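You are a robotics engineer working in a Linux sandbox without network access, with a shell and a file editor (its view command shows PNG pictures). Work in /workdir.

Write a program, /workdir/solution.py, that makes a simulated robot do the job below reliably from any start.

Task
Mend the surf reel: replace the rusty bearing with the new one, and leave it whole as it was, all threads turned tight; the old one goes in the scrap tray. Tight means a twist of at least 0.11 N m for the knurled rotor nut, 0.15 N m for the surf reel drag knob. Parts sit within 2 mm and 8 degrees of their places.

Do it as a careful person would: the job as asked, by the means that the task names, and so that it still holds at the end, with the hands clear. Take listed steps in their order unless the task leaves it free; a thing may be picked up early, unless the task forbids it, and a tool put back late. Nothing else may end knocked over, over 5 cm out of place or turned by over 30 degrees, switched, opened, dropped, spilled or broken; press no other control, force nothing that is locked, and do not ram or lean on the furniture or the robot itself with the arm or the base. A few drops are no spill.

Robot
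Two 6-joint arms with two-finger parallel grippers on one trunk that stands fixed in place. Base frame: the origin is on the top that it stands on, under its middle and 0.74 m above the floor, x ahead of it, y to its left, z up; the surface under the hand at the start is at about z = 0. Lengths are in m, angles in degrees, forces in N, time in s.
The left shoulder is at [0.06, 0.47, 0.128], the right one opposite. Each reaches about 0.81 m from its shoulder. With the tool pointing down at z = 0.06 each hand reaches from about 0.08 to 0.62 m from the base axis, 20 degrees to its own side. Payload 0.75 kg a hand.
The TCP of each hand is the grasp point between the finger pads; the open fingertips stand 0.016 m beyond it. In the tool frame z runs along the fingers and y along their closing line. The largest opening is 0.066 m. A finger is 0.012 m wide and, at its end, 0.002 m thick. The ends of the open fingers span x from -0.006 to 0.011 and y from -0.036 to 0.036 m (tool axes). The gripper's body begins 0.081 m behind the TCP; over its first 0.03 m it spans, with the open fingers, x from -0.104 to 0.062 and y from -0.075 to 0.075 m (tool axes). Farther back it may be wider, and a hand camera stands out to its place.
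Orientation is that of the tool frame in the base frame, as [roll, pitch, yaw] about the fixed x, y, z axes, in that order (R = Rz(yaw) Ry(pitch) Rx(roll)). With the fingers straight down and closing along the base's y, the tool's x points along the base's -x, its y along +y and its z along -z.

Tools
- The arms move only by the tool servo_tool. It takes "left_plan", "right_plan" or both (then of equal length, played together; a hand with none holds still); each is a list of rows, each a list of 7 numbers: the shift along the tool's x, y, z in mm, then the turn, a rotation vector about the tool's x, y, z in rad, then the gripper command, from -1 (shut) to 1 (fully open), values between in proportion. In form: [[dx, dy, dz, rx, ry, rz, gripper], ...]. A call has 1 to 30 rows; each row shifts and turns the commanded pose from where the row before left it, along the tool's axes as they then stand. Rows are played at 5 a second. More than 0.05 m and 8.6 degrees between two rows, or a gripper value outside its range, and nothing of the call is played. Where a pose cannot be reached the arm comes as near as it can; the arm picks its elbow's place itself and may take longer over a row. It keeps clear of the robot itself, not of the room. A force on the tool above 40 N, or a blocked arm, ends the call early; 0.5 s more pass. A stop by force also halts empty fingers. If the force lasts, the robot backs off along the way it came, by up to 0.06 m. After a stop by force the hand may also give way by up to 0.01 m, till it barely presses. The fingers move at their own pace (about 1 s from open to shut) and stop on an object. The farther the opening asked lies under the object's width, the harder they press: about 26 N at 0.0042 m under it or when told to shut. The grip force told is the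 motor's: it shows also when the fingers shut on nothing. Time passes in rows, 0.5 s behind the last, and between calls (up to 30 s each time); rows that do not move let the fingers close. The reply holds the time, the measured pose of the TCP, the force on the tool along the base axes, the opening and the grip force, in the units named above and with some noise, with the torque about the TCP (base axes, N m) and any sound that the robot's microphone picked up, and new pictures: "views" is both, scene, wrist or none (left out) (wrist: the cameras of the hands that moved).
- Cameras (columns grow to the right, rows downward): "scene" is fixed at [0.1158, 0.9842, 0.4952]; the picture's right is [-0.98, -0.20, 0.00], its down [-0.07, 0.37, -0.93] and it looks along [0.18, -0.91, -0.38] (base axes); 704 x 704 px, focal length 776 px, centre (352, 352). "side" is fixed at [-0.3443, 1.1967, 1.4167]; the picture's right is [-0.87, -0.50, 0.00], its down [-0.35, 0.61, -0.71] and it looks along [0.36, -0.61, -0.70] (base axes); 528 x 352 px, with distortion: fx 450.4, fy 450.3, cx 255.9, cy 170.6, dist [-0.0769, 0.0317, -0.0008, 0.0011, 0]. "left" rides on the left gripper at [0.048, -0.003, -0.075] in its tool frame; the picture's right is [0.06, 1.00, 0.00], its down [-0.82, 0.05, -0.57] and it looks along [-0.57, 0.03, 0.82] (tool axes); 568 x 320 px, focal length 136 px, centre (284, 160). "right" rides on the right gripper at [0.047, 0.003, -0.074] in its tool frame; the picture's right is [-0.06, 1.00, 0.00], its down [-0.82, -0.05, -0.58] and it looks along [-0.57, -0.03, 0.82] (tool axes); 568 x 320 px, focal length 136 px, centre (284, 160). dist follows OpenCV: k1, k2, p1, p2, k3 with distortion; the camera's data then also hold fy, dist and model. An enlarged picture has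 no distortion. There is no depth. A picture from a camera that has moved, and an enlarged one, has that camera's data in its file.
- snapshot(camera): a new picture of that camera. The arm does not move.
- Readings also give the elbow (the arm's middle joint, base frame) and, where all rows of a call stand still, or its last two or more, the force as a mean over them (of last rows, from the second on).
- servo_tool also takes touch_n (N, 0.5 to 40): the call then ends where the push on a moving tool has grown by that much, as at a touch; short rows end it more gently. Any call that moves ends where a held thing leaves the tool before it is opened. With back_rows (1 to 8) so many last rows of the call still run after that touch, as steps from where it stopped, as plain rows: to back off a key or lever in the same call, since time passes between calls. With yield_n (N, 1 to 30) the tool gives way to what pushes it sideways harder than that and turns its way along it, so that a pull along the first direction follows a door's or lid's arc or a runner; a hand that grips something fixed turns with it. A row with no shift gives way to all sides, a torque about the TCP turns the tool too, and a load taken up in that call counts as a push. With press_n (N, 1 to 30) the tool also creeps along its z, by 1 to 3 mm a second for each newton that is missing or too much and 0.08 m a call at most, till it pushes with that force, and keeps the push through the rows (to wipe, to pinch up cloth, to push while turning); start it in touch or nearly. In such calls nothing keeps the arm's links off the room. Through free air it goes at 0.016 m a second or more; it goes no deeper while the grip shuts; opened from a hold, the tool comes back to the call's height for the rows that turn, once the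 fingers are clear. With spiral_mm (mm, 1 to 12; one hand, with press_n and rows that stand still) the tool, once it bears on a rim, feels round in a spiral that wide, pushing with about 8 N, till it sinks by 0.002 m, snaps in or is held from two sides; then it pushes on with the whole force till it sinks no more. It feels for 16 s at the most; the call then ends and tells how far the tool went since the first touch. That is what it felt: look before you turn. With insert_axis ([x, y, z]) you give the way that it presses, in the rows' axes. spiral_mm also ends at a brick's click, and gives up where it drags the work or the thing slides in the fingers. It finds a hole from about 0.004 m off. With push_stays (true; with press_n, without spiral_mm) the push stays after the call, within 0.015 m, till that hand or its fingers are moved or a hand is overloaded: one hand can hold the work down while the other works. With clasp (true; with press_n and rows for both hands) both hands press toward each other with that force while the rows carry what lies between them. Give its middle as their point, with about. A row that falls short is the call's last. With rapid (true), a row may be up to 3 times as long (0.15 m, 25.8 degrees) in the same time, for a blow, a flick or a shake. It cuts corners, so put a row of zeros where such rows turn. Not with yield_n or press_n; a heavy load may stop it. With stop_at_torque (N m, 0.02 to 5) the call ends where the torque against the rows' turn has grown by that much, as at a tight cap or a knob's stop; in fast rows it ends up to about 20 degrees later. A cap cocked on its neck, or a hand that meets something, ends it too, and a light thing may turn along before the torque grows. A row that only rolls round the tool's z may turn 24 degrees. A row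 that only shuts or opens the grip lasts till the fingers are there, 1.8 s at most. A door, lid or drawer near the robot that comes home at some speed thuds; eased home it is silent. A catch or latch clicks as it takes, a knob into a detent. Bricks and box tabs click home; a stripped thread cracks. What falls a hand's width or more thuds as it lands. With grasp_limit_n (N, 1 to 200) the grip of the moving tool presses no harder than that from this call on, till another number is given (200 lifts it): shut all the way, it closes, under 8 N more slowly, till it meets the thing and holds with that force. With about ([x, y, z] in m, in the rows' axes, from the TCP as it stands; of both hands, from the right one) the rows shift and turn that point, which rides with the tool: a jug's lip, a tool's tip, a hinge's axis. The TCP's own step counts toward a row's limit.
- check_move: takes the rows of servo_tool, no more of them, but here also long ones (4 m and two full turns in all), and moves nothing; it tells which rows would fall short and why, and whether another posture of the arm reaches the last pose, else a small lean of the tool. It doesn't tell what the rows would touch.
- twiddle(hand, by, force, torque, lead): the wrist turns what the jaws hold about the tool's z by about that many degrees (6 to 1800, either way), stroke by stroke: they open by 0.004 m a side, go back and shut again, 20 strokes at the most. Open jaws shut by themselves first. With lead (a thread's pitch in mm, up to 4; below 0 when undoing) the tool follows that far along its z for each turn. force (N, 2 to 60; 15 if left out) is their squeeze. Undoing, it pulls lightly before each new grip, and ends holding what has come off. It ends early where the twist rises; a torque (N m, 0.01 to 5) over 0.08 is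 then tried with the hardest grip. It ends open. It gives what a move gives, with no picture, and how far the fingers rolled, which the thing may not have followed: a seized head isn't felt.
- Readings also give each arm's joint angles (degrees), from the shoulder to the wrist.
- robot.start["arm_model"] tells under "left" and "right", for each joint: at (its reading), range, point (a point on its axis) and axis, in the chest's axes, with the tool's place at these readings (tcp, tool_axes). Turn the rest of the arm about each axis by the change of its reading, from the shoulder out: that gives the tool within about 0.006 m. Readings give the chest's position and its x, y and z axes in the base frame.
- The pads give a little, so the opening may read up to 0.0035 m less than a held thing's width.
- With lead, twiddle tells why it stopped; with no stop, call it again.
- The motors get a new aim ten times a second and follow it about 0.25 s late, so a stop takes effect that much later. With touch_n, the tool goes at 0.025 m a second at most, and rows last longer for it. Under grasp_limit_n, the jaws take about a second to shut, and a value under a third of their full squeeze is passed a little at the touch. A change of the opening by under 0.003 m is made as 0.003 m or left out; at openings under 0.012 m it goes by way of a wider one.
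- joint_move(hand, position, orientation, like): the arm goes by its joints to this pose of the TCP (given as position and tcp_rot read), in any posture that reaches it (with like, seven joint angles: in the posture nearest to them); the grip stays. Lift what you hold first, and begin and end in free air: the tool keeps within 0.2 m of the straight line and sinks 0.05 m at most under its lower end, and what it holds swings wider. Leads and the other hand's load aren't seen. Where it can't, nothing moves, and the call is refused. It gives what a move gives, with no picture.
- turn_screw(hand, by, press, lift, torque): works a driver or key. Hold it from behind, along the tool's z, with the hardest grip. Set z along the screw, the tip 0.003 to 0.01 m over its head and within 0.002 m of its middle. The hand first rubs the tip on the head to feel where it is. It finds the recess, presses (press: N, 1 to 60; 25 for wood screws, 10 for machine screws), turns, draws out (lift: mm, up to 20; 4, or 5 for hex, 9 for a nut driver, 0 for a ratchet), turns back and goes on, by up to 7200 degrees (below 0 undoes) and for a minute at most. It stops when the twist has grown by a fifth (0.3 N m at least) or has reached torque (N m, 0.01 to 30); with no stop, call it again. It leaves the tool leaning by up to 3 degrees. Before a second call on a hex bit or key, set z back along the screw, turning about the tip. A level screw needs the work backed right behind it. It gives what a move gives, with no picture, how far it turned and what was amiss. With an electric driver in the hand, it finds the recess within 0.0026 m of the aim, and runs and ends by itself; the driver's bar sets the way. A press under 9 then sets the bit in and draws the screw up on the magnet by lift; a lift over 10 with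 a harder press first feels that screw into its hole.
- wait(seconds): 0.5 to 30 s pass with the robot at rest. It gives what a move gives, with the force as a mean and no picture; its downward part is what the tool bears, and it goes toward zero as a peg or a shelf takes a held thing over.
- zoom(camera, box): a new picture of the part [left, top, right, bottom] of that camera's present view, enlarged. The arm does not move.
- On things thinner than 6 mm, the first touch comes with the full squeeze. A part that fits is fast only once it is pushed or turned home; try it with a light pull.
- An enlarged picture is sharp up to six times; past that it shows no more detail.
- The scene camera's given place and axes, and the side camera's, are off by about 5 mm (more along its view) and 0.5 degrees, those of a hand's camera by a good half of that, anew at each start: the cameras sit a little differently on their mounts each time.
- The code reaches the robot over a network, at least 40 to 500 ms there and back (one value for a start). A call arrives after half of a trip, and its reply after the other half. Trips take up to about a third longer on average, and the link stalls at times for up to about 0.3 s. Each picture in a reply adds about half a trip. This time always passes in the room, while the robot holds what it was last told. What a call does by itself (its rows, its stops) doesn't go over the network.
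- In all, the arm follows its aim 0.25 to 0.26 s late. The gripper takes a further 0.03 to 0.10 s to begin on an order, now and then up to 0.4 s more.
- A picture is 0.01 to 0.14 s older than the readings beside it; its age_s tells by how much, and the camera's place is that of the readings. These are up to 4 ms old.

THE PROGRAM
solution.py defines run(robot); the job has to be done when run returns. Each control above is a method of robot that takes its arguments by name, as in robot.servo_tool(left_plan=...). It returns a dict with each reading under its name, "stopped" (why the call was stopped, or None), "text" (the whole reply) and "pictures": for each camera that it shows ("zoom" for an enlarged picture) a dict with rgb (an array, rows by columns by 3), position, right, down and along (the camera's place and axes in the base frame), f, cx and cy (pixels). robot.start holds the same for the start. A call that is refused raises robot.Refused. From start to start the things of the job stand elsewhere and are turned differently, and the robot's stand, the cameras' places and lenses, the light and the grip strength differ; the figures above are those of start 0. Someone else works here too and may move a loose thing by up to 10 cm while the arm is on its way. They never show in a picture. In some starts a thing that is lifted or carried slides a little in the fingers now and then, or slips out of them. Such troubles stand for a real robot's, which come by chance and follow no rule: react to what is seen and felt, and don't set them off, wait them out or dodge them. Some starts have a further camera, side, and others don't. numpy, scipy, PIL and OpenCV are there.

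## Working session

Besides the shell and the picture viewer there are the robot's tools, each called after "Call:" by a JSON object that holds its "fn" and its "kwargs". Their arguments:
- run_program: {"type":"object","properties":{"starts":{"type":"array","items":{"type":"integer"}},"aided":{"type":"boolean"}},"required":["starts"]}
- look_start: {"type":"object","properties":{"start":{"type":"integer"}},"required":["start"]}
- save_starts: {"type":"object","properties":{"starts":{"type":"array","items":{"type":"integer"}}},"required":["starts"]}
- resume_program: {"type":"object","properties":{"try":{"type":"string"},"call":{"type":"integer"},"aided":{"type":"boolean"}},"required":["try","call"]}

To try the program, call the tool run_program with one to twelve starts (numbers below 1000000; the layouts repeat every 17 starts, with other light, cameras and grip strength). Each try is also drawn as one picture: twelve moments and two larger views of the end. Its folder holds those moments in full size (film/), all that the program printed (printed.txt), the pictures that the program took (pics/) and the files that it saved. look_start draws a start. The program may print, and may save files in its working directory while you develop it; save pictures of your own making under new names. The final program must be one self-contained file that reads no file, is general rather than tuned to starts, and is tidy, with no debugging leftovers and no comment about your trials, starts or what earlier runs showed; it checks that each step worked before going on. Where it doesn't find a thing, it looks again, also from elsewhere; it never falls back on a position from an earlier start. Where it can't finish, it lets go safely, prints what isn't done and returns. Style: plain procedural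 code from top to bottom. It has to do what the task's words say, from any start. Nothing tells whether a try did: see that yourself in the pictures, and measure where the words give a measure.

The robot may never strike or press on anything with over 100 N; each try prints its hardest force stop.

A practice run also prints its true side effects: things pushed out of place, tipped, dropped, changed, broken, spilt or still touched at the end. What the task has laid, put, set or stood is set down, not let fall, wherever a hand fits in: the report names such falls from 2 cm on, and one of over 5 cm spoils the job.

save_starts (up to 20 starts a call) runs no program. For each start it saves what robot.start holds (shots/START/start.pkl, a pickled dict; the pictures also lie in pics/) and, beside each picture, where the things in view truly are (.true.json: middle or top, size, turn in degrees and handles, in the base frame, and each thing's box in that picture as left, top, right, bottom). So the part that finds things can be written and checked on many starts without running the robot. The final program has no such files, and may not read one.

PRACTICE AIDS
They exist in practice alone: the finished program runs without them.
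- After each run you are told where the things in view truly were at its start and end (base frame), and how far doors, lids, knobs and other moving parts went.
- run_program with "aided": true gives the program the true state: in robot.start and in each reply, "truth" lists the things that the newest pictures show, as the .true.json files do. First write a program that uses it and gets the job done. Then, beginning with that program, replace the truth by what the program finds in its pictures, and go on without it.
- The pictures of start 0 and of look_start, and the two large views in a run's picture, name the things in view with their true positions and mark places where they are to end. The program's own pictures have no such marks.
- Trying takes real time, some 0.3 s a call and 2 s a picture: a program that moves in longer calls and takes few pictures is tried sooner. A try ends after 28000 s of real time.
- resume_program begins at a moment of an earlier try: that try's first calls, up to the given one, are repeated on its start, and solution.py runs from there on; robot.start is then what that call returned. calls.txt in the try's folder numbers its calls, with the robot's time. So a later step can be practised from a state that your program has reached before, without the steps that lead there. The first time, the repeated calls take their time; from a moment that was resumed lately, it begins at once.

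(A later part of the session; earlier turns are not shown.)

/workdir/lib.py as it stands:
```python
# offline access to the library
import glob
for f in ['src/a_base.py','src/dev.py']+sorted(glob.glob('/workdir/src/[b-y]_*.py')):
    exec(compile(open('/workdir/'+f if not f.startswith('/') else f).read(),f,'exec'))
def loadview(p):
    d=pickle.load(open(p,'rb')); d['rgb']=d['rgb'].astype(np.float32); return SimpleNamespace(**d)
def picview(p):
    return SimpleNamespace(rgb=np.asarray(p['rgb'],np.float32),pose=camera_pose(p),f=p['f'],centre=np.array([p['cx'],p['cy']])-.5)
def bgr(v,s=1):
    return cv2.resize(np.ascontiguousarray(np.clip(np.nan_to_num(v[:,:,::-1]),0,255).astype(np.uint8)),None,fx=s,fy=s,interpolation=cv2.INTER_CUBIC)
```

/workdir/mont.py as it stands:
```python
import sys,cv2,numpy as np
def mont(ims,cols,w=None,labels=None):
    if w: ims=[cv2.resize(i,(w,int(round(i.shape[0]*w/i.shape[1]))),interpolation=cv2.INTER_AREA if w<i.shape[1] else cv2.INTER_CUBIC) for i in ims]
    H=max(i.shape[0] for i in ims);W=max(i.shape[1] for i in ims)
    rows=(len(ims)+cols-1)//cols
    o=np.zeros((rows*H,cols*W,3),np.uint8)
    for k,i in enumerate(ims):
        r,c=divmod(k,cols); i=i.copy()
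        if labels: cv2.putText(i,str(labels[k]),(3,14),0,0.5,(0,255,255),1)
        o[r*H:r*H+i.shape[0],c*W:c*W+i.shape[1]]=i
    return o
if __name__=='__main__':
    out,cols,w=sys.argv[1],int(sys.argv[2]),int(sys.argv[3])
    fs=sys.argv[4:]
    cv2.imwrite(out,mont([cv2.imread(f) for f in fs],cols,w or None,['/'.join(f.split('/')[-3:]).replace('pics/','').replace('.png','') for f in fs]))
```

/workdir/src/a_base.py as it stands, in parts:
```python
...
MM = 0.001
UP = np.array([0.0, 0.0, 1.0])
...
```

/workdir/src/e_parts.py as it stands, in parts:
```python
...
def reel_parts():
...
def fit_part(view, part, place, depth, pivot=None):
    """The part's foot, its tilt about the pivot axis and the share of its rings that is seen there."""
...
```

Call:
{"fn": "run_program", "kwargs": {"starts": [3,0,6,8], "aided": true}}

```text
start 3: the program ran to its end; ended at 503 s after 331 calls; force stops 0; side effects: none; picture: runs/032_start3/film.png
truly, at the start (base frame, m): new bearing middle [0.354, -0.172, 0.005], turned 168.0 degrees; reel rotor middle [0.275, -0.08, 0.114], turned -90.0 degrees; surf reel spool middle [0.29, -0.08, 0.141], turned -90.0 degrees; surf reel drag knob middle [0.29, -0.08, 0.169], turned -90.0 degrees; scrap top [0.29, 0.11, 0.004], turned -90.0 degrees; yellow ferrule cap middle [0.345, 0.66, 0.009], turned 90.0 degrees; winding check middle [0.245, 0.66, 0.005], turned -90.0 degrees; tapered fore grip middle [0.375, 0.73, 0.017], turned -90.0 degrees; red lock nut middle [0.245, 0.73, 0.007], turned 90.0 degrees
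truly, at the end (base frame, m): new bearing middle [0.326, -0.259, 0.005], turned 162.0 degrees; reel rotor middle [0.352, -0.313, 0.032], turned -96.0 degrees; red shim washer middle [0.29, -0.241, 0.002], turned 142.0 degrees; surf reel spool middle [0.175, -0.182, 0.024], turned 175.0 degrees; knurled rotor nut middle [0.139, -0.023, 0.005], turned 50.0 degrees; surf reel drag knob middle [0.168, -0.084, 0.009], turned -35.0 degrees; rusty bearing middle [0.283, 0.116, 0.009], turned -80.0 degrees; scrap top [0.293, 0.111, 0.004], turned -90.0 degrees; yellow ferrule cap middle [0.345, 0.66, 0.009], turned 90.0 degrees; winding check middle [0.245, 0.66, 0.005], turned -90.0 degrees; tapered fore grip middle [0.375, 0.73, 0.017], turned -90.0 degrees; red lock nut middle [0.245, 0.73, 0.007], turned 90.0 degrees
d 2.1 force 8.2 [ 0.2 -0.4] [-0.4 -0.2]
   slide z 126.1 behind 2.1 force 10.1 [ 0.4 -0.5] [-0.1 -0.1]
   slide z 130.4 behind 2.6 force 7.8 [ 0.4 -0.4] [-0.2 -0.2]
   slide z 135.4 behind 2.5 force 10.6 [ 0.5 -0.5] [-0.3 -0.2]
   slide z 140.6 behind 2.1 force 8.7 [ 0.6 -0.6] [-0.4 -0.3]
   slide z 144.7 behind 2.9 force 5.3 [ 0.6 -0.5] [-0.5 -0.5]
   slide z 149.3 behind 3.2 force 8.3 [ 0.4 -0.3] [-0.4 -0.4]
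   slide z 154.8 behind 2.5 force -0.1 [-0.9  0.2] [-0.5 -0.5]
   slide z 157.8 behind 2.0 force 1.8 [-0.9 -0.1] [-0.4 -0.4]
tray 28 [0.2872 0.1095] [0.0865 0.1163] 94
SET DOWN rusty bearing right [0.2872 0.1095 0.004 ]
settled 0 [ 0.7 -1.5 -2.2] [-0.4  0.5  0.1]
   slide z 39.4 behind -2.8 force -0.3 [-2.4  0.3] [-3.6 14.4]
   slide z 35.6 behind -2.6 force 1.1 [-2.6  0.1] [-3.7 14.2]
   slide z 34.1 behind -0.5 force 1.2 [-1.1  0.8] [-3.6 14.5]
   slide z 30.0 behind -0.8 force 0.8 [-1.3  0.4] [-3.6 14.5]
   slide z 27.2 behind 0.3 force 3.7 [-1.1  1.1] [-3.7 14.6]
   slide z 26.3 behind 3.3 force 10.9 [-0.5  2.2] [-3.8 15.1]
measure rusty bearing 29 like 0.95 share 0.92 [288.4 111.    8.1] 0.0
tray 30 [0.2895 0.1099] [0.0887 0.1169] 95
=== put on the new bearing   t=477 real=338 view=30
     T new bearing [0.354, -0.172, 0.005] 168.0 0
     T reel rotor [0.352, -0.313, 0.032] -96.0 0
     T surf reel spool [0.175, -0.182, 0.024] 175.0 0
     T knurled rotor nut [0.139, -0.023, 0.005] 50.0 0
     T surf reel drag knob [0.168, -0.084, 0.009] -35.0 0
     T rusty bearing [0.283, 0.116, 0.009] -80.0 0
     T scrap tray [0.293, 0.111, 0.012] -90.0 0
PICK new bearing right [ 0.3672 -0.1727  0.0003] 285 0 0.015296354311110743
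settled 0 [ 0.2  0.3 -1.3] [ 0.1 -0.2  0.3]
no new bearing 31 0.0
Trying again: the new bearing is not where it was
measure new bearing 32 like 0.99 share 0.93 [ 337.8 -268.3    0. ] 0.0
Giving up: no hand can get at the new bearing. Not done: put on the new bearing, put on the rotor, put on the rotor nut, square up the rotor, put on the shim washer, put on the spool, put on the drag knob.
=== end   t=498 real=349 view=32
     T new bearing [0.326, -0.259, 0.005] 162.0 0
     T reel rotor [0.352, -0.313, 0.032] -96.0 0
     T red shim washer [0.29, -0.241, 0.002] 142.0 0
     T surf reel spool [0.175, -0.182, 0.024] 175.0 0
     T knurled rotor nut [0.139, -0.023, 0.005] 50.0 0
     T surf reel drag knob [0.168, -0.084, 0.009] -35.0 0
     T rusty bearing [0.283, 0.116, 0.009] -80.0 0
     T scrap tray [0.293, 0.111, 0.012] -90.0 0

start 0: the program ran to its end; ended at 387 s after 214 calls; force stops 0; side effects: none; picture: runs/032_start0/film.png
truly, at the start (base frame, m): new bearing middle [0.229, -0.115, 0.005], turned 141.0 degrees; reel rotor middle [0.225, 0.02, 0.114], turned -90.0 degrees; surf reel spool middle [0.24, 0.02, 0.141], turned -90.0 degrees; surf reel drag knob middle [0.24, 0.02, 0.169], turned -90.0 degrees; scrap top [0.24, 0.21, 0.004], turned -90.0 degrees; scrap tray middle [0.24, 0.21, 0.012], turned -90.0 degrees; leaflet middle [0.529, 0.33, 0.133], turned -96.0 degrees
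truly, at the end (base frame, m): new bearing middle [0.229, -0.115, 0.005], turned 141.0 degrees; reel rotor middle [0.225, 0.02, 0.114], turned -90.0 degrees; surf reel spool middle [0.24, 0.02, 0.142], turned -89.0 degrees; surf reel drag knob middle [0.24, 0.02, 0.173], turned -71.0 degrees; scrap top [0.24, 0.21, 0.004], turned -90.0 degrees; leaflet middle [0.529, 0.33, 0.133], turned -96.0 degrees; scrap tray middle [0.24, 0.21, 0.012], turned -90.0 degrees; yellow ferrule cap middle [0.295, 0.76, 0.009], turned 90.0 degrees; winding check middle [0.195, 0.76, 0.005], turned -90.0 degrees
0.13, -0.07] w 0.0061 26.7  []
STOPPED t 298.7 p [241.8  24.9 189.6] tilt [-0.6  1.4] yaw -253.4 F [-2.3, 7.9, 2.5] T [0.4, 0.23, -0.02] w 0.0061 25.9  ['left hand out of reach, approached as far as the arm can: row 2 (row 2: joint 6 at its end (1 is at the shoulder); short by 0.001 m and 11.0 degrees)']
Trying again: the arm fell short
settled 1 [-0.7  0.   1.7] [-0.3 -0.1  0.5]
measure drag knob 25 like 0.86 share 0.65 [244.1  19.5 164.7] 0.0
settled 2 [0.1 0.3 0.3] [-0.  -0.  -0.5]
NOT settled [ 0.8 -1.3  1.6] [-0.4 -0.3  0.4]
shut on drag knob t 333.4 p [243.6  19.6 188.3] tilt [-0.1  0.6] yaw -72.6 F [-0.3, 2.2, 2.3] T [-0.1, 0.01, 0.0] w 0.0061 25.3  []
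unscrew 2570 t 335.7 p [242.8  23.6 189. ] tilt [-0.8  1.5] yaw 87.0 F [-5.3, 14.3, 6.2] T [-0.16, 0.25, -0.04] w 0.0061 26.2  []
STOPPED t 337.0 p [242.2  23.5 189. ] tilt [-0.8  1.5] yaw -253.4 F [-5.3, 11.6, 9.1] T [0.17, 0.24, -0.02] w 0.0061 25.7  ['left hand out of reach, approached as far as the arm can: row 2 (row 2: joint 6 at its end (1 is at the shoulder); short by 0.001 m and 23.0 degrees)']
Trying again: the arm fell short
settled 2 [ 0.8 -0.1  0.3] [-0.4  0.2 -0.1]
measure drag knob 26 like 0.86 share 0.71 [244.4  20.  166.1] 0.0
settled 0 [ 0.5 -0.7  0. ] [ 0.1 -0.1  0.6]
NOT settled [-0.4 -0.8  0.7] [-0.2  0.1 -0.4]
shut on drag knob t 370.6 p [243.6  19.5 189.1] tilt [-0.2  0.7] yaw -77.7 F [-1.4, 3.1, -1.4] T [-0.14, -0.02, -0.02] w 0.0061 26.0  []
unscrew 2724 t 372.9 p [243.5  24.  189.6] tilt [-0.7  1.7] yaw 77.1 F [-5.7, 13.8, 7.0] T [-0.03, 0.09, -0.04] w 0.0061 25.5  []
STOPPED t 374.2 p [242.   23.6 189.7] tilt [-0.8  1.8] yaw -253.4 F [-6.1, 14.5, 1.7] T [0.04, 0.09, 0.04] w 0.0061 25.9  ['left hand out of reach, approached as far as the arm can: row 2 (row 2: joint 6 at its end (1 is at the shoulder); short by 0.001 m and 14.0 degrees)']
Trying again: the arm fell short
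Giving up: it went wrong too often. Not done: take off the drag knob, take off the spool, take off the shim washer, take off the rotor nut, take off the rotor, scrap the rusty bearing, put on the new bearing, put on the rotor, put on the rotor nut, square up the rotor, put on the shim washer, put on the spool, put on the drag knob.
=== end   t=374 real=220 view=26
     T new bearing [0.229, -0.115, 0.005] 141.0 0
     T reel rotor [0.225, 0.02, 0.114] -90.0 0
     T surf reel spool [0.24, 0.02, 0.142] -89.0 0
     T surf reel drag knob [0.24, 0.02, 0.173] -71.0 0
     T scrap tray [0.24, 0.21, 0.012] -90.0 0

start 6: the program ran to its end; ended at 1765 s after 1123 calls; force stops 0; side effects: none; picture: runs/032_start6/film.png
truly, at the start (base frame, m): new bearing middle [0.116, -0.021, 0.005], turned 87.0 degrees; reel rotor middle [0.275, -0.08, 0.114], turned -90.0 degrees; surf reel spool middle [0.29, -0.08, 0.141], turned -90.0 degrees; surf reel drag knob middle [0.29, -0.08, 0.169], turned -90.0 degrees; scrap top [0.29, 0.11, 0.004], turned -90.0 degrees; yellow ferrule cap middle [0.345, 0.66, 0.009], turned 90.0 degrees; winding check middle [0.245, 0.66, 0.005], turned -90.0 degrees; tapered fore grip middle [0.375, 0.73, 0.017], turned -90.0 degrees; red lock nut middle [0.245, 0.73, 0.007], turned 90.0 degrees; scrap tray middle [0.29, 0.11, 0.012], turned -90.0 degrees
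truly, at the end (base frame, m): new bearing middle [0.29, -0.08, 0.086], turned 103.0 degrees; reel rotor middle [0.276, -0.08, 0.114], turned -89.0 degrees; surf reel spool middle [0.29, -0.079, 0.141], turned -177.0 degrees; surf reel drag knob middle [0.29, -0.08, 0.169], turned 72.0 degrees; rusty bearing middle [0.29, 0.107, 0.009], turned -89.0 degrees; scrap top [0.29, 0.11, 0.004], turned -90.0 degrees; yellow ferrule cap middle [0.345, 0.66, 0.009], turned 90.0 degrees; winding check middle [0.245, 0.66, 0.005], turned -90.0 degrees; tapered fore grip middle [0.375, 0.73, 0.017], turned -90.0 degrees; red lock nut middle [0.245, 0.73, 0.007], turned 90.0 degrees
.2, 0.11, 0.08, 0.1]
   tighten 1568: 0.092 drag 0.030 z 188.7
      twists [0.21]
      twists [0.21, 0.13, 0.12, 0.11]
   tighten 1570: 0.112 drag 0.030 z 188.7
      twists [0.25]
      twists [0.25, 0.16, 0.11, 0.08]
   tighten 1572: 0.120 drag 0.030 z 188.7
      twists [0.23]
      twists [0.23, 0.15, 0.11, 0.09]
   tighten 1574: 0.115 drag 0.030 z 188.8
      twists [0.23]
      twists [0.23, 0.13, 0.13, 0.12]
   tighten 1577: 0.122 drag 0.030 z 188.8
      twists [0.19]
      twists [0.19, 0.12, 0.14, 0.13]
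   tighten 1579: 0.115 drag 0.030 z 188.8
      twists [0.24]
      twists [0.24, 0.11, 0.13, 0.07]
   tighten 1582: 0.108 drag 0.030 z 188.9
      twists [0.26]
      twists [0.26, 0.16, 0.1, 0.14]
   tighten 1584: 0.135 drag 0.030 z 188.9
      twists [0.24]
      twists [0.24, 0.13, 0.09, 0.17]
   tighten 1586: 0.128 drag 0.030 z 188.9
      twists [0.25]
      twists [0.25, 0.13, 0.16, 0.14]
   tighten 1589: 0.140 drag 0.030 z 188.9
      twists [0.28]
      twists [0.28, 0.14, 0.16, 0.14]
   tighten 1591: 0.150 drag 0.030 z 188.9
      twists [0.32]
      twists [0.32, 0.15, 0.15, 0.13]
   tighten 1594: 0.158 drag 0.030 z 188.9
      twists [0.29]
      twists [0.29, 0.17, 0.17, 0.16]
   tighten 1596: 0.168 drag 0.030 z 189.0
settled 4 [-0.4 -0.8  0.1] [-0.5  0.2 -0.4]
shut on drag knob t 1726.5 p [288.6 -81.7 187.7] tilt [0.2 0.4] yaw 86.8 F [5.0, 6.3, -0.3] T [0.0, 0.01, 0.16] w 0.0062 32.3  []
      twists [0.33]
      twists [0.33, 0.17, 0.16, 0.21]
   tighten 1598: 0.188 drag 0.030 z 187.8
      twists [0.3]
      twists [0.3, 0.21, 0.19, 0.12]
   tighten 1600: 0.175 drag 0.030 z 187.8
      twists [0.32]
      twists [0.32, 0.21, 0.17, 0.17]
   tighten 1603: 0.188 drag 0.030 z 187.8
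      twists [0.35]
      twists [0.35, 0.21, 0.21, 0.16]
   tighten 1605: 0.202 drag 0.030 z 187.8
      twists [0.37]
      twists [0.37, 0.22, 0.18, 0.2]
   tighten 1607: 0.212 drag 0.030 z 187.8
settled 0 [ 0.6  0.4 -0.3] [-0.1 -0.  -0.2]
measure drag knob 92 like 0.86 share 0.62 [287.9 -82.7 160. ] 0.0
SEATED drag knob [  0.2527  -0.17   159.9687] 160.16356204573586 69.88426579581066 1606.989991694604
The reel is mended.
=== end   t=1756 real=1320 view=92
     T new bearing [0.29, -0.08, 0.086] 103.0 0
     T reel rotor [0.276, -0.08, 0.114] -89.0 0
     T surf reel spool [0.29, -0.079, 0.141] -177.0 0
     T surf reel drag knob [0.29, -0.08, 0.169] 72.0 0
     T rusty bearing [0.29, 0.107, 0.009] -89.0 0
     T scrap tray [0.29, 0.11, 0.012] -90.0 0

start 8: the program ran to its end; ended at 586 s after 322 calls; force stops 0; side effects: none; picture: runs/032_start8/film.png
truly, at the start (base frame, m): new bearing middle [0.172, -0.167, 0.005], turned 144.0 degrees; reel rotor middle [0.175, -0.08, 0.114], turned -90.0 degrees; surf reel spool middle [0.19, -0.08, 0.141], turned -90.0 degrees; surf reel drag knob middle [0.19, -0.08, 0.169], turned -90.0 degrees; scrap top [0.19, 0.11, 0.004], turned -90.0 degrees; yellow ferrule cap middle [0.245, 0.66, 0.009], turned 90.0 degrees; winding check middle [0.145, 0.66, 0.005], turned -90.0 degrees; tapered fore grip middle [0.275, 0.73, 0.017], turned -90.0 degrees; leaflet middle [0.505, 0.203, 0.133], turned -88.0 degrees; red lock nut middle [0.145, 0.73, 0.007], turned 90.0 degrees; reel seat middle [0.275, 0.8, 0.037], turned -90.0 degrees
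truly, at the end (base frame, m): new bearing middle [0.172, -0.167, 0.005], turned 144.0 degrees; reel rotor middle [0.367, -0.261, 0.032], turned -91.0 degrees; red shim washer middle [0.35, -0.157, 0.002], turned 152.0 degrees; surf reel spool middle [0.25, -0.258, 0.024], turned -89.0 degrees; knurled rotor nut middle [0.169, -0.263, 0.005], turned -22.0 degrees; surf reel drag knob middle [0.279, -0.165, 0.009], turned 105.0 degrees; rusty bearing middle [0.187, 0.116, 0.009], turned 15.0 degrees; scrap top [0.19, 0.111, 0.004], turned -90.0 degrees; yellow ferrule cap middle [0.245, 0.66, 0.009], turned 90.0 degrees; tapered fore grip middle [0.275, 0.73, 0.017], turned -90.0 degrees; winding check middle [0.145, 0.66, 0.005], turned -90.0 degrees; leaflet middle [0.505, 0.203, 0.133], turned -88.0 degrees; red lock nut middle [0.145, 0.73, 0.007], turned 90.0 degrees
0.5]
shut on rusty bearing t 509.2 p [189.  -80.1  99.1] tilt [-0.1 -0.3] yaw -269.5 F [-3.1, -7.2, 6.2] T [-0.07, 0.05, 0.07] w 0.0226 33.4  []
   slide z 101.9 behind 2.1 force 9.5 [ 0.4 -0.3] [-0.2 -0.5]
   slide z 106.9 behind 1.9 force 9.1 [ 0.1 -0.4] [-0.2 -0.5]
   slide z 111.8 behind 1.9 force 8.0 [0.2 0.5] [-0.2 -0.5]
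   slide z 116.5 behind 2.1 force 8.5 [-0.2  0.4] [-0.2 -0.5]
   slide z 121.1 behind 2.4 force 7.4 [0.1 0.4] [-0.2 -0.5]
   slide z 125.7 behind 2.7 force 8.6 [-0.1  0.5] [-0.2 -0.5]
   slide z 131.4 behind 1.8 force 11.4 [-0.2  0.3] [-0.2 -0.4]
   slide z 135.0 behind 3.1 force 7.9 [0.  0.1] [-0.3 -0.5]
   slide z 139.4 behind 3.6 force 8.0 [-0.3  0.5] [-0.2 -0.4]
   slide z 144.3 behind 3.6 force 9.2 [-0.3  0.4] [-0.3 -0.6]
   slide z 149.6 behind 3.2 force 8.2 [0.3 0.1] [-0.1 -0.5]
   slide z 155.9 behind 1.7 force 1.2 [0.4 0.3] [-0.2 -0.4]
   slide z 157.9 behind 2.1 force 1.8 [0.2 0.4] [-0.2 -0.5]
tray 29 [0.1853 0.1107] [0.084 0.112] 90
SET DOWN rusty bearing right [0.1853 0.1107 0.004 ]
settled 1 [-0.9 -0.1  1.5] [-0.1  0.1  0.4]
   slide z 37.1 behind -0.7 force 0.6 [0.7 0.6] [14.7  4. ]
   slide z 33.0 behind -0.9 force -0.2 [0.7 0.7] [14.6  3.9]
   slide z 28.1 behind -2.0 force -0.7 [0.6 0.3] [14.7  4. ]
   slide z 25.3 behind -0.9 force 0.3 [0.8 0.8] [14.6  4.2]
   slide z 23.7 behind 1.2 force 5.3 [0.9 0.9] [14.8  4.2]
measure rusty bearing 30 like 0.73 share 0.92 [185.8 114.1   5.4] 0.0
tray 31 [0.1883 0.1127] [0.082 0.108] 90
=== put on the new bearing   t=576 real=379 view=31
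     T new bearing [0.172, -0.167, 0.005] 144.0 0
     T reel rotor [0.367, -0.261, 0.032] -91.0 0
     T red shim washer [0.35, -0.157, 0.002] 152.0 0
     T surf reel spool [0.25, -0.258, 0.024] -89.0 0
     T surf reel drag knob [0.279, -0.165, 0.009] 105.0 0
     T rusty bearing [0.187, 0.116, 0.009] 15.0 0
     T scrap tray [0.19, 0.111, 0.012] -90.0 0
Giving up: no hand can get at the new bearing. Not done: put on the new bearing, put on the rotor, put on the rotor nut, square up the rotor, put on the shim washer, put on the spool, put on the drag knob.
=== end   t=576 real=380 view=31
     T new bearing [0.172, -0.167, 0.005] 144.0 0
     T reel rotor [0.367, -0.261, 0.032] -91.0 0
     T red shim washer [0.35, -0.157, 0.002] 152.0 0
     T surf reel spool [0.25, -0.258, 0.024] -89.0 0
     T surf reel drag knob [0.279, -0.165, 0.009] 105.0 0
     T rusty bearing [0.187, 0.116, 0.009] 15.0 0
     T scrap tray [0.19, 0.111, 0.012] -90.0 0
```

```bash
cd /workdir; cat > lg.sh <<'EOF'
#!/bin/bash
# short log of a run
grep -v "slide z\|^settled\|twists\|^     T\|^shut on\|^unscrew\|^screw\|tighten\|^bail\|^tray\|^tug\|stand fit\|plate match" runs/$1/printed.txt | cut -c1-${2:-150}
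EOF
chmod +x lg.sh; ./lg.sh 032_start6
```

```text
=== find the reel   t=0 real=0 view=0
mount right [-1.5  1.6 -0.8] [-0.13 -0.09  0.36] 0.93
reel 2 [0.95 0.08] [ 0.285  -0.0775  0.164 ]
offsets right [ 0.56  0.05 -0.06 -1.49  0.3  -0.02]
stand [ 0.2875 -0.0823  0.    ] -0.4251860720535126 right [ 0.54 -0.37  0.41 -1.56  0.08 -0.24]
=== look round   t=33 real=15 view=5
no new bearing 7 0.11
no new bearing 9 0.1
no new bearing 11 0.09
no new bearing 13 0.1
no new bearing 15 0.12
no new bearing 17 0.1
no new bearing 19 0.1
no new bearing 20 0.11
no new bearing 21 0.1
no new bearing 22 0.1
no new bearing 23 0.1
no new bearing 24 0.05
no new bearing 25 0.07
no new bearing 26 0.09
no new bearing 27 0.05
no new bearing 28 0.0
measure new bearing 29 like 0.68 share 0.87 [113.5 -22.8   0.4] 0.0
=== take off the drag knob   t=140 real=72 view=29
measure drag knob 30 like 0.88 share 0.65 [287.8 -83.1 160.2] 0.0
SET DOWN drag knob right [ 0.34 -0.2   0.  ]
measure drag knob 31 like 0.91 share 0.60 [ 342.6 -198.7    1.1] 0.0
=== take off the spool   t=274 real=163 view=31
measure spool 32 like 0.99 share 0.94 [287.7 -82.3 117.7] 0.0
NOT settled [0.3 1.  3. ] [0.4 0.1 0.4]
SET DOWN spool right [ 0.16 -0.16  0.  ]
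measure spool 33 like 0.98 share 0.98 [ 160.3 -160.1   -0.8] 0.0
=== take off the shim washer   t=328 real=200 view=33
measure shim washer 34 like 0.42 share 0.61 [287.3 -82.9 138.2] 0.0
SET DOWN shim washer right [ 0.29 -0.24  0.  ]
measure shim washer 35 like 0.94 share 0.67 [ 289.1 -240.4   -0.2] 0.0
=== take off the rotor nut   t=371 real=238 view=35
measure rotor nut 36 like 0.81 share 0.75 [287.4 -83.5 127.6] 0.0
SET DOWN rotor nut right [ 0.41 -0.18  0.  ]
measure rotor nut 37 like 0.82 share 0.75 [ 411.5 -180.6    3.7] 0.0
=== take off the rotor   t=527 real=334 view=37
measure rotor 38 like 0.90 share 0.83 [287.5 -82.3  81.4] 0.0
SET DOWN rotor right [ 0.19 -0.28  0.  ]
measure rotor 40 like 0.99 share 0.96 [ 188.4 -280.4   -1.6] 0.0
=== scrap the rusty bearing   t=583 real=370 view=41
measure rusty bearing 42 like 0.40 share 0.69 [287.5 -82.5  81.9] 0.0
SET DOWN rusty bearing right [0.2885 0.1057 0.004 ]
measure rusty bearing 45 like 0.90 share 0.91 [288.5 105.    6.5] 0.0
=== put on the new bearing   t=678 real=438 view=46
PICK new bearing right [ 0.1135 -0.0228  0.0004] 75 0 0.014670481905750453
measure new bearing 47 like 1.00 share 0.91 [115.2 -25.1   1.1] 0.0
measure new bearing 48 like 0.99 share 0.87 [286.9 -83.1 182.8] -0.5
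hold new bearing [ 0.8 -0.1 16.2] expected [ 0.9  0.8 16.1] tilt -0.5
NOT settled [ 0.9 -0.2  0.3] [ 0.1 -0.3  0.5]
gate new bearing [0. 0. 0.] [  0.4428  -0.6838 134.5407]
measure new bearing 49 like 0.78 share 0.84 [286.1 -82.9 138.1] -0.1
hold new bearing [ 0.7 -0.1 16.1] expected [ 0.8 -0.1 16.2] tilt -0.1
NOT settled [-0.3 -0.8 -0.2] [0.3 0.2 0.2]
gate new bearing [0. 0. 0.] [ -0.033    1.6931 138.3731]
measure new bearing 50 like 0.79 share 0.80 [287.7 -83.9 138.8] -0.3
hold new bearing [ 0.8 -0.1 16. ] expected [ 0.7 -0.1 16.1] tilt -0.3
gate new bearing [1. 0. 0.] [  0.7698   1.2318 138.1112]
measure new bearing 51 like 0.82 share 0.84 [286.7 -81.9 141.1] -0.3
hold new bearing [ 0.7 -0.2 16.1] expected [ 0.8 -0.1 16. ] tilt -0.3
NOT settled [0.3 0.7 1. ] [ 0.3 -0.8 -0. ]
gate new bearing [0. 1. 0.] [  1.3442   0.6454 137.6503]
measure new bearing 52 like 0.78 share 0.78 [287.6 -82.5 137.4] -0.1
hold new bearing [ 0.8 -0.1 16. ] expected [ 0.7 -0.2 16.1] tilt -0.1
gate new bearing [-1.  0.  0.] [ -1.1506   0.5094 138.5536]
measure new bearing 53 like 0.82 share 0.86 [286.7 -83.1 140.8] 0.3
hold new bearing [ 0.8 -0.1 16. ] expected [ 0.8 -0.1 16. ] tilt 0.3
gate new bearing [-0. -1.  0.] [  0.9605   0.0708 129.1695]
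down new bearing [ 1.586   0.0407 83.1129]
pressed [287.6439 -82.5443  82.7792]
measure new bearing 54 like 0.53 share 0.64 [286.9 -82.2  81.2] 0.0
SEATED new bearing [-0.7204  0.3886 81.1556] 81.86116452914382 None 0
=== put on the rotor   t=843 real=555 view=54
PICK rotor right [ 0.1884 -0.2804 -0.0016] -257.0 0 0.03238598686926508
measure rotor 55 like 0.99 share 0.88 [ 188.3 -280.5   -1.7] 0.0
NOT settled [1.5 0.2 2.1] [ 0.9 -0.1 -0.6]
measure rotor 57 like 0.32 share 0.29 [286.2 -79.7 182.4] 0.0
hold rotor [ 1.1 -0.5 40.3] expected [ 1.9 -1.9 40.2] tilt 0.0
gate rotor [0. 0. 0.] [  0.2911  -0.1778 127.1977]
measure rotor 58 like 0.41 share 0.35 [286.1 -84.9 130.5] 0.0
hold rotor [ 2.4 -0.  40.4] expected [ 1.1 -0.5 40.3] tilt 0.0
NOT settled [0.3 0.  1. ] [0.4 0.2 0.1]
gate rotor [0. 0. 0.] [  0.5137   0.3416 125.2829]
down rotor [ 0.9361  0.628  81.4309]
measure rotor 59 like 0.91 share 0.94 [287.8 -82.2  81.4] 0.0
SEATED rotor [ 0.206   0.3505 81.4415] 81.39468204086403 -269.0 0
=== put on the rotor nut   t=939 real=623 view=60
PICK rotor nut right [ 0.4115 -0.1806  0.0037] 240 0 0.018033488642408623
measure rotor nut 61 like 0.83 share 0.92 [ 411.4 -180.4    3.8] 0.0
measure rotor nut 62 like 0.84 share 0.67 [283.5 -88.9 181.2] -0.2
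hold rotor nut [ 2.5 -0.  15.3] expected [ 2.1 -0.9 16.1] tilt -0.2
gate rotor nut [0. 0. 0.] [ -1.1444   0.3228 139.101 ]
measure rotor nut 63 like 0.71 share 0.73 [286.4 -83.5 139.2] -0.3
hold rotor nut [ 2.6 -0.  15.3] expected [ 2.5 -0.  15.3] tilt -0.3
NOT settled [-0.6 -0.3  0.6] [-0.  -0.1  0.5]
gate rotor nut [0. 0. 0.] [  0.8195   0.8566 138.8766]
measure rotor nut 64 like 0.70 share 0.77 [286.4 -83.5 139.1] -0.1
hold rotor nut [ 2.5 -0.  15.3] expected [ 2.6 -0.  15.3] tilt -0.1
gate rotor nut [1. 0. 0.] [  1.3771   0.4609 138.9357]
measure rotor nut 65 like 0.76 share 0.77 [288.  -83.  139.1] 0.2
hold rotor nut [ 2.5 -0.  15.4] expected [ 2.5 -0.  15.3] tilt 0.2
gate rotor nut [0. 1. 0.] [  0.3386   1.2442 138.7149]
measure rotor nut 66 like 0.76 share 0.73 [286.2 -82.4 140.2] -0.2
hold rotor nut [ 2.5 -0.  15.2] expected [ 2.5 -0.  15.4] tilt -0.2
gate rotor nut [-1.  0.  0.] [ -0.5268   1.0545 139.2365]
measure rotor nut 67 like 0.93 share 0.71 [285.7 -82.3 144.8] -0.4
hold rotor nut [ 2.7 -0.  14.9] expected [ 2.5 -0.  15.2] tilt -0.4
gate rotor nut [-0. -1.  0.] [  1.1019  -1.9199 134.4952]
measure rotor nut 68 like 0.71 share 0.71 [287.  -84.1 136.7] -0.1
hold rotor nut [ 2.4 -0.  15.4] expected [ 2.7 -0.  14.9] tilt -0.1
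gate rotor nut [1.8 0.  0. ] [  2.4092   0.7307 139.2303]
measure rotor nut 69 like 0.80 share 0.77 [288.7 -84.2 139.8] 0.1
hold rotor nut [ 2.3 -0.  15.5] expected [ 2.4 -0.  15.4] tilt 0.1
gate rotor nut [0.9    1.5588 0.    ] [  1.2      1.7467 138.9449]
measure rotor nut 70 like 0.86 share 0.77 [288.  -81.  140.8] 0.1
hold rotor nut [ 2.3 -0.  15.6] expected [ 2.3 -0.  15.5] tilt 0.1
NOT settled [-0.4  0.2  0.2] [ 0.3 -0.2 -0.3]
gate rotor nut [-0.9     1.5588  0.    ] [ -0.2649   1.4657 138.8013]
measure rotor nut 71 like 0.73 share 0.77 [286.4 -81.3 139.2] -0.1
hold rotor nut [ 2.4 -0.  15.5] expected [ 2.3 -0.  15.6] tilt -0.1
gate rotor nut [-1.8  0.   0. ] [ -1.6081   0.0655 139.098 ]
measure rotor nut 72 like 0.75 share 0.67 [285.  -82.5 139.2] 0.0
hold rotor nut [ 2.4 -0.1 15.3] expected [ 2.4 -0.  15.5] tilt 0.0
NOT settled [ 0.4 -0.2  0.1] [ 0.3 -0.6  0.2]
gate rotor nut [-0.9    -1.5588  0.    ] [ -1.0943  -0.3571 138.9926]
measure rotor nut 73 like 0.78 share 0.75 [285.2 -84.6 139.4] -0.3
hold rotor nut [ 2.4 -0.  15.3] expected [ 2.4 -0.1 15.3] tilt -0.3
gate rotor nut [ 0.9    -1.5588  0.    ] [  0.8565  -1.3535 133.8396]
down rotor nut [  0.8565  -1.3535 133.8396]
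measure rotor nut 74 like 0.80 share 0.71 [287.3 -83.6 127.4] 0.0
SEATED rotor nut [ -0.3608  -1.0147 127.3541] 127.58764739091363 None 2162.711184000249
=== square up the rotor   t=1242 real=847 view=74
measure rotor 75 like 0.61 share 0.81 [287.7 -82.   81.3] 0.0
SEATED rotor [ 0.0954  0.5455 81.3467] 81.39468204086403 -269.0 0
=== put on the shim washer   t=1246 real=850 view=76
PICK shim washer right [ 0.2891 -0.2404 -0.0002] 345 0 0.015433378915480144
measure shim washer 77 like 0.95 share 0.77 [ 289.  -240.4   -0.1] 0.0
measure shim washer 78 like 0.65 share 0.70 [285.8 -81.5 181.3] 0.0
hold shim washer [ 2.9  0.1 16.5] expected [ 2.5 -0.6 16.1] tilt 0.0
gate shim washer [0. 0. 0.] [  0.2962  -0.2928 162.0803]
down shim washer [  1.3319  -0.1755 140.8782]
measure shim washer 79 like 0.53 share 0.56 [287.6 -82.6 138.1] 0.0
SEATED shim washer [ -0.0457  -0.0602 138.1322] 138.2081775127055 None 0
=== put on the spool   t=1308 real=905 view=79
PICK spool right [ 0.1603 -0.1601 -0.0008] 345 0 0.017416368046424165
measure spool 80 like 0.97 share 0.94 [ 160.2 -160.1   -0.8] 0.0
NOT settled [-0.1  1.6  2.8] [0.5 0.3 0.1]
measure spool 81 like 0.91 share 0.85 [289.3 -82.4 181.6] 0.4
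hold spool [ 2.5  0.3 49.8] expected [ 2.9  1.8 50.5] tilt 0.4
gate spool [0. 0. 0.] [ -0.2144   0.0812 139.781 ]
down spool [  0.0581   0.4468 117.4626]
measure spool 82 like 0.99 share 0.97 [287.2 -82.7 117.7] 0.0
SEATED spool [ -0.4404  -0.1403 117.6875] 117.73932025901257 None 0
=== put on the drag knob   t=1374 real=953 view=82
PICK drag knob right [ 0.3426 -0.1987  0.0011] -29.663672283096208 0 0.01513920620780835
measure drag knob 83 like 0.88 share 0.73 [ 341.7 -198.4    2.5] 0.0
measure drag knob 84 like 0.38 share 0.27 [287.3 -82.8 181.7] 0.0
hold drag knob [ 1.   0.  26.5] expected [ 0.7  0.5 26.6] tilt 0.0
gate drag knob [0. 0. 0.] [  0.6306  -0.8435 168.5546]
measure drag knob 85 like 0.37 share 0.29 [287.1 -84.1 168.5] 0.0
hold drag knob [ 1.6  0.1 26.6] expected [ 1.   0.  26.5] tilt 0.0
NOT settled [-0.7  0.4  0.4] [ 0.2 -0.3  0.2]
gate drag knob [0. 0. 0.] [  0.9595   0.1809 168.1012]
measure drag knob 86 like 0.49 share 0.29 [287.5 -83.9 168.1] 0.0
hold drag knob [ 2.9  0.1 26.5] expected [ 1.6  0.1 26.6] tilt 0.0
gate drag knob [1. 0. 0.] [  0.9061   0.0585 168.7425]
measure drag knob 87 like 0.51 share 0.19 [287.6 -83.2 169. ] 0.0
hold drag knob [ 3.4 -0.1 26.6] expected [ 2.9  0.1 26.5] tilt 0.0
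NOT settled [-0.6  0.3  0.2] [ 0.2 -0.  -0.3]
gate drag knob [0. 1. 0.] [  0.6003   0.7121 170.1319]
measure drag knob 88 like 0.38 share 0.25 [286.7 -84.6 170.1] 0.0
hold drag knob [ 5.8  0.4 26.3] expected [ 3.4 -0.1 26.6] tilt 0.0
Trying again: the drag knob has slid in the fingers
SET DOWN drag knob right [ 0.16 -0.08  0.  ]
measure drag knob 89 like 0.89 share 0.60 [162.  -80.7  -0.5] 0.0
PICK drag knob right [ 0.162  -0.0807 -0.0005] 152.68424587929752 0 0.010211498785789357
measure drag knob 90 like 0.89 share 0.69 [161.9 -80.6  -0.4] 0.0
measure drag knob 91 like 0.39 share 0.40 [286.4 -81.6 181.5] 0.0
hold drag knob [ 1.6 -0.4 27.5] expected [ 0.8  0.3 27.5] tilt 0.0
gate drag knob [0. 0. 0.] [  1.258   -1.205  164.7754]
down drag knob [  1.0577  -1.1604 164.9646]
measure drag knob 92 like 0.86 share 0.62 [287.9 -82.7 160. ] 0.0
SEATED drag knob [  0.2527  -0.17   159.9687] 160.16356204573586 69.88426579581066 1606.989991694604
The reel is mended.
=== end   t=1756 real=1320 view=92
```

```bash
cd /workdir && cat > t.py <<'EOF'
exec(open('lib.py').read())
import shutil; shutil.rmtree('fits',ignore_errors=True)
P=reel_parts(); axis=np.array([287.64,-82.54,0])*MM
L=log; log=lambda *a:None
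for n in [38,59]+list(range(62,74))+[74,75,78,79]:
    v=loadview('runs/032_start6/views/%03d.pkl'%n)
    for d in (3,.05):
        pl,t,sh=fit_part(v,P.rotor,axis+.0814*UP,d*MM)
        print(n,((pl-axis)/MM).round(2),round(sh,2),end=' | ')
    print('tcp',((v.tool[:3,3]-axis)/MM).round(1),np.degrees(v.tool[:2,2]).round(2))
EOF
python3 t.py; python3 mont.py v/a.png 3 568 fits/062_rotor.jpg fits/063_rotor.jpg fits/068_rotor.jpg runs/032_start6/fits/{048,050,051}_bearing.jpg runs/032_start6/fits/057_rotor.jpg runs/032_start6/fits/001_mount.jpg runs/032_start6/fits/087_knob.jpg
```

```text
38 [-0.12  0.15 81.57] 0.92 | 38 [-0.12  0.18 81.4 ] 0.94 | tcp [ -0.7  -0.7 205.8] [ 0.07 -0.37]
59 [ 0.21  0.3  81.75] 0.94 | 59 [ 0.23  0.34 81.4 ] 0.85 | tcp [ -0.4  -0.  205.4] [-0.25 -0.02]
62 [ 0.09  0.28 82.43] 0.46 | 62 [ 0.07  0.82 81.4 ] 0.4 | tcp [ -4.1  -4.  196.5] [-0.37  0.07]
63 [ 0.36 -0.13 82.5 ] 0.35 | 63 [ 0.42 -0.07 81.4 ] 0.29 | tcp [ -1.2   1.5 154.5] [-0.31  0.28]
64 [ 0.27  0.18 82.76] 0.35 | 64 [ 0.31  0.27 81.4 ] 0.25 | tcp [ -1.1   1.7 154.4] [-0.4  -0.24]
65 [ 0.23  0.15 82.65] 0.31 | 65 [ 0.29  0.29 81.4 ] 0.25 | tcp [  0.4   2.2 154.5] [-0.22 -0.35]
66 [ 0.43  0.12 82.63] 0.33 | 66 [ 0.55  0.21 81.4 ] 0.23 | tcp [ -1.4   2.7 155.4] [-0.22 -0.09]
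67 [ 0.44  0.04 82.63] 0.31 | 67 [ 0.5  0.1 81.4] 0.23 | tcp [ -1.9   2.7 159.7] [0.12 0.57]
68 [ 0.16 -0.09 82.75] 0.33 | 68 [ 0.23  0.03 81.4 ] 0.31 | tcp [ -0.6   0.9 152.1] [-0.21 -0.27]
69 [ 0.26  0.09 82.68] 0.38 | 69 [ 0.29  0.21 81.4 ] 0.21 | tcp [  1.    0.7 155.3] [ 0.07 -0.45]
70 [ 0.36  0.07 82.79] 0.27 | 70 [ 0.24  0.04 81.4 ] 0.17 | tcp [  0.4   3.9 156.4] [-0.18 -0.06]
71 [ 0.06  0.03 82.91] 0.35 | 71 [ 0.15  0.01 81.4 ] 0.21 | tcp [ -1.3   3.6 154.8] [-0.15  0.16]
72 [ 0.09  0.11 82.68] 0.31 | 72 [ 0.19  0.21 81.4 ] 0.17 | tcp [ -2.6   2.6 154.5] [-0.33 -0.49]
73 [ 0.3  -0.05 82.45] 0.35 | 73 [ 0.34  0.07 81.4 ] 0.31 | tcp [ -2.5   0.4 154.7] [-0.08 -0.01]
74 [-0.02  0.35 82.36] 1.0 | 74 [ 0.07  0.48 81.4 ] 0.77 | tcp [ -1.6   0.6 205.4] [0.21 0.01]
75 [ 0.08  0.57 81.28] 0.85 | 75 [ 0.09  0.55 81.4 ] 0.9 | tcp [ -0.9  -0.5 204.8] [-0.29  0.14]
78 [ 0.1   0.14 82.36] 0.31 | 78 [ 0.13  0.66 81.4 ] 0.35 | tcp [ -1.8   3.9 197.8] [-0.06  0.11]
79 [-0.04  0.41 82.47] 0.79 | 79 [-0.05  0.93 81.4 ] 0.6 | tcp [ -1.3   0.2 205.2] [-0.04  0.36]
```

View /workdir/v/a.png

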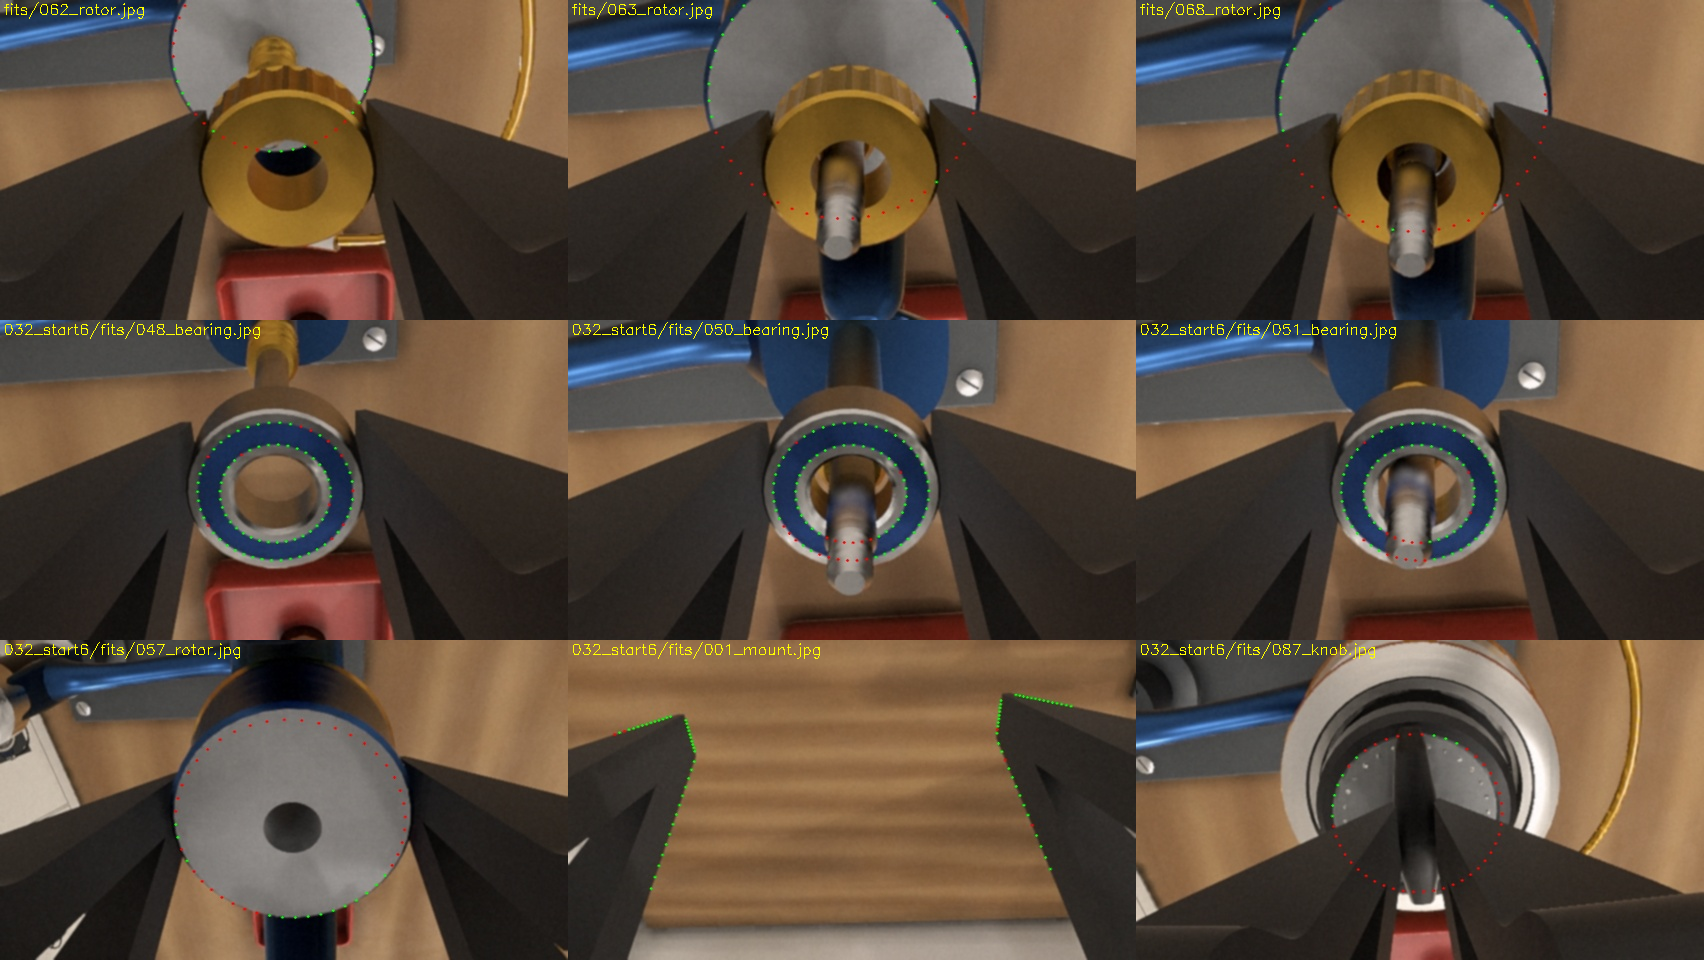

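```bash
cd /workdir && sed -n '/^hold rotor nut \[ 2.5 -0.  15.3\] expected \[ 2.1/,/^down rotor nut/p' runs/032_start6/printed.txt | grep -v "^measure\|^hold" | cut -c1-120 | head -48; echo; sed -n '/^hold drag knob \[ 1.   0./,/^down drag/p' runs/032_start6/printed.txt | grep -v "^measure" | cut -c1-120 | head -16
```

```text
settled 2 [ 0.  -0.4 -0.1] [-0.1 -0.1 -0. ]
   slide z 183.7 behind 1.4 force 0.9 [-0.   0.5] [-0.   0.2]
   slide z 175.6 behind 0.5 force 0.9 [1.  0.6] [-0.  -0.2]
   slide z 169.3 behind 1.3 force 0.3 [1.1 0.8] [ 0.1 -0.1]
   slide z 162.4 behind 1.5 force 0.0 [1.3 1. ] [ 0.1 -0.1]
   slide z 158.9 behind 1.6 force 0.6 [1.1 0.9] [ 0.1 -0.1]
settled 3 [0.2 0.1 0.6] [ 0.7 -0.   0.1]
   slide z 154.5 behind 2.6 force 0.6 [-1.2  0.1] [-0.1 -0.2]
   slide z 154.4 behind 4.7 force 2.8 [-1.2  0.3] [-0.  -0.1]
gate rotor nut [0. 0. 0.] [ -1.1444   0.3228 139.101 ]
NOT settled [-0.6 -0.3  0.6] [-0.  -0.1  0.5]
   slide z 154.2 behind 2.3 force 10.4 [0.8 0.7] [0.1 0.4]
gate rotor nut [0. 0. 0.] [  0.8195   0.8566 138.8766]
settled 2 [-0.  -0.1 -0.4] [ 0.3 -0.3 -0.1]
   slide z 154.2 behind 1.2 force 7.7 [0.4 0.5] [-0.1 -0.1]
gate rotor nut [1. 0. 0.] [  1.3771   0.4609 138.9357]
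settled 5 [-0.1  0.3  0.8] [ 0.3 -0.1 -0.5]
   slide z 154.1 behind 2.2 force 6.6 [0.3 0.2] [0.1 0.1]
gate rotor nut [0. 1. 0.] [  0.3386   1.2442 138.7149]
settled 0 [-0.2 -0.1 -0.5] [ 0.2 -0.1 -0.1]
   slide z 155.3 behind 2.4 force 1.5 [0.2 0.3] [ 0.1 -0.2]
   slide z 154.4 behind 3.7 force 8.0 [0.4 1.1] [ 0.1 -0.1]
gate rotor nut [-1.  0.  0.] [ -0.5268   1.0545 139.2365]
settled 5 [ 0.2 -0.3  0.1] [ 0.2 -0.6  0.6]
   slide z 149.3 behind -2.9 force -0.9 [ 0.9 -0.3] [-0.1 -0.1]
   slide z 149.4 behind -0.7 force 0.1 [ 1.2 -0.6] [-0.1 -0.1]
   slide z 149.4 behind 1.4 force -1.0 [ 1.  -0.8] [0.5 0.5]
   slide z 149.4 behind 3.5 force 0.8 [ 1.  -1.1] [0.5 0.5]
gate rotor nut [-0. -1.  0.] [  1.1019  -1.9199 134.4952]
settled 2 [ 0.2 -0.3 -0.5] [-0.1 -0.1  0.5]
   slide z 154.6 behind 1.5 force 10.2 [0.6 0.6] [0.1 0.3]
gate rotor nut [1.8 0.  0. ] [  2.4092   0.7307 139.2303]
settled 1 [-0.1  0.3 -0.8] [ 0.5  0.2 -0.4]
   slide z 154.5 behind 0.9 force 7.8 [0.2 0.3] [ 0.3 -0.3]
gate rotor nut [0.9    1.5588 0.    ] [  1.2      1.7467 138.9449]
NOT settled [-0.4  0.2  0.2] [ 0.3 -0.2 -0.3]
   slide z 154.9 behind 2.4 force 0.8 [ 0.5 -0.1] [-0.   0.1]
   slide z 154.5 behind 4.4 force 4.0 [ 0.6 -0.2] [0.2 0.3]
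   slide z 154.4 behind 6.6 force 5.5 [ 0.5 -0.2] [0.4 0.3]
gate rotor nut [-0.9     1.5588  0.    ] [ -0.2649   1.4657 138.8013]
settled 2 [-0.2 -0.1  0.2] [-0.1 -0.2 -0.3]
   slide z 154.6 behind 2.2 force 10.1 [ 0.1 -0. ] [0.2 0.2]
gate rotor nut [-1.8  0.   0. ] [ -1.6081   0.0655 139.098 ]
NOT settled [ 0.4 -0.2  0.1] [ 0.3 -0.6  0.2]
   slide z 154.3 behind 2.0 force 2.2 [-0.3  0.8] [-0.  -0.1]
   slide z 154.3 behind 4.4 force 6.1 [-0.2  1.1] [0.2 0.2]
gate rotor nut [-0.9    -1.5588  0.    ] [ -1.0943  -0.3571 138.9926]
settled 4 [ 0.2 -0.3 -0.1] [-0.1  0.4  0.2]

hold drag knob [ 1.   0.  26.5] expected [ 0.7  0.5 26.6] tilt 0.0
settled 3 [ 0.6  0.3 -0.7] [-0.1 -0.2  0. ]
settled 6 [-0.3 -0.   0.7] [ 0.3 -0.5  0.1]
   slide z 195.0 behind 0.9 force 1.1 [ 0.6 -0.7] [-0.1 -0.3]
   slide z 195.0 behind 3.1 force 2.2 [ 0.5 -0.8] [ 0.1 -0.2]
   slide z 195.1 behind 5.4 force 5.5 [ 0.5 -0.9] [0.2 0.1]
gate drag knob [0. 0. 0.] [  0.6306  -0.8435 168.5546]
hold drag knob [ 1.6  0.1 26.6] expected [ 1.   0.  26.5] tilt 0.0
NOT settled [-0.7  0.4  0.4] [ 0.2 -0.3  0.2]
   slide z 195.4 behind 1.1 force 0.8 [ 1.7 -0. ] [ 0.2 -0.1]
   slide z 194.7 behind 2.7 force 2.9 [0.8 0. ] [0.4 0.3]
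   slide z 194.7 behind 5.0 force 5.8 [ 0.7 -0.1] [0.5 0.5]
gate drag knob [0. 0. 0.] [  0.9595   0.1809 168.1012]
hold drag knob [ 2.9  0.1 26.5] expected [ 1.6  0.1 26.6] tilt 0.0
settled 3 [0.2 0.2 0.5] [ 0.3 -0.4 -0.1]
   slide z 195.5 behind 1.3 force 1.7 [-0.   0.1] [-0.3 -0.2]
```

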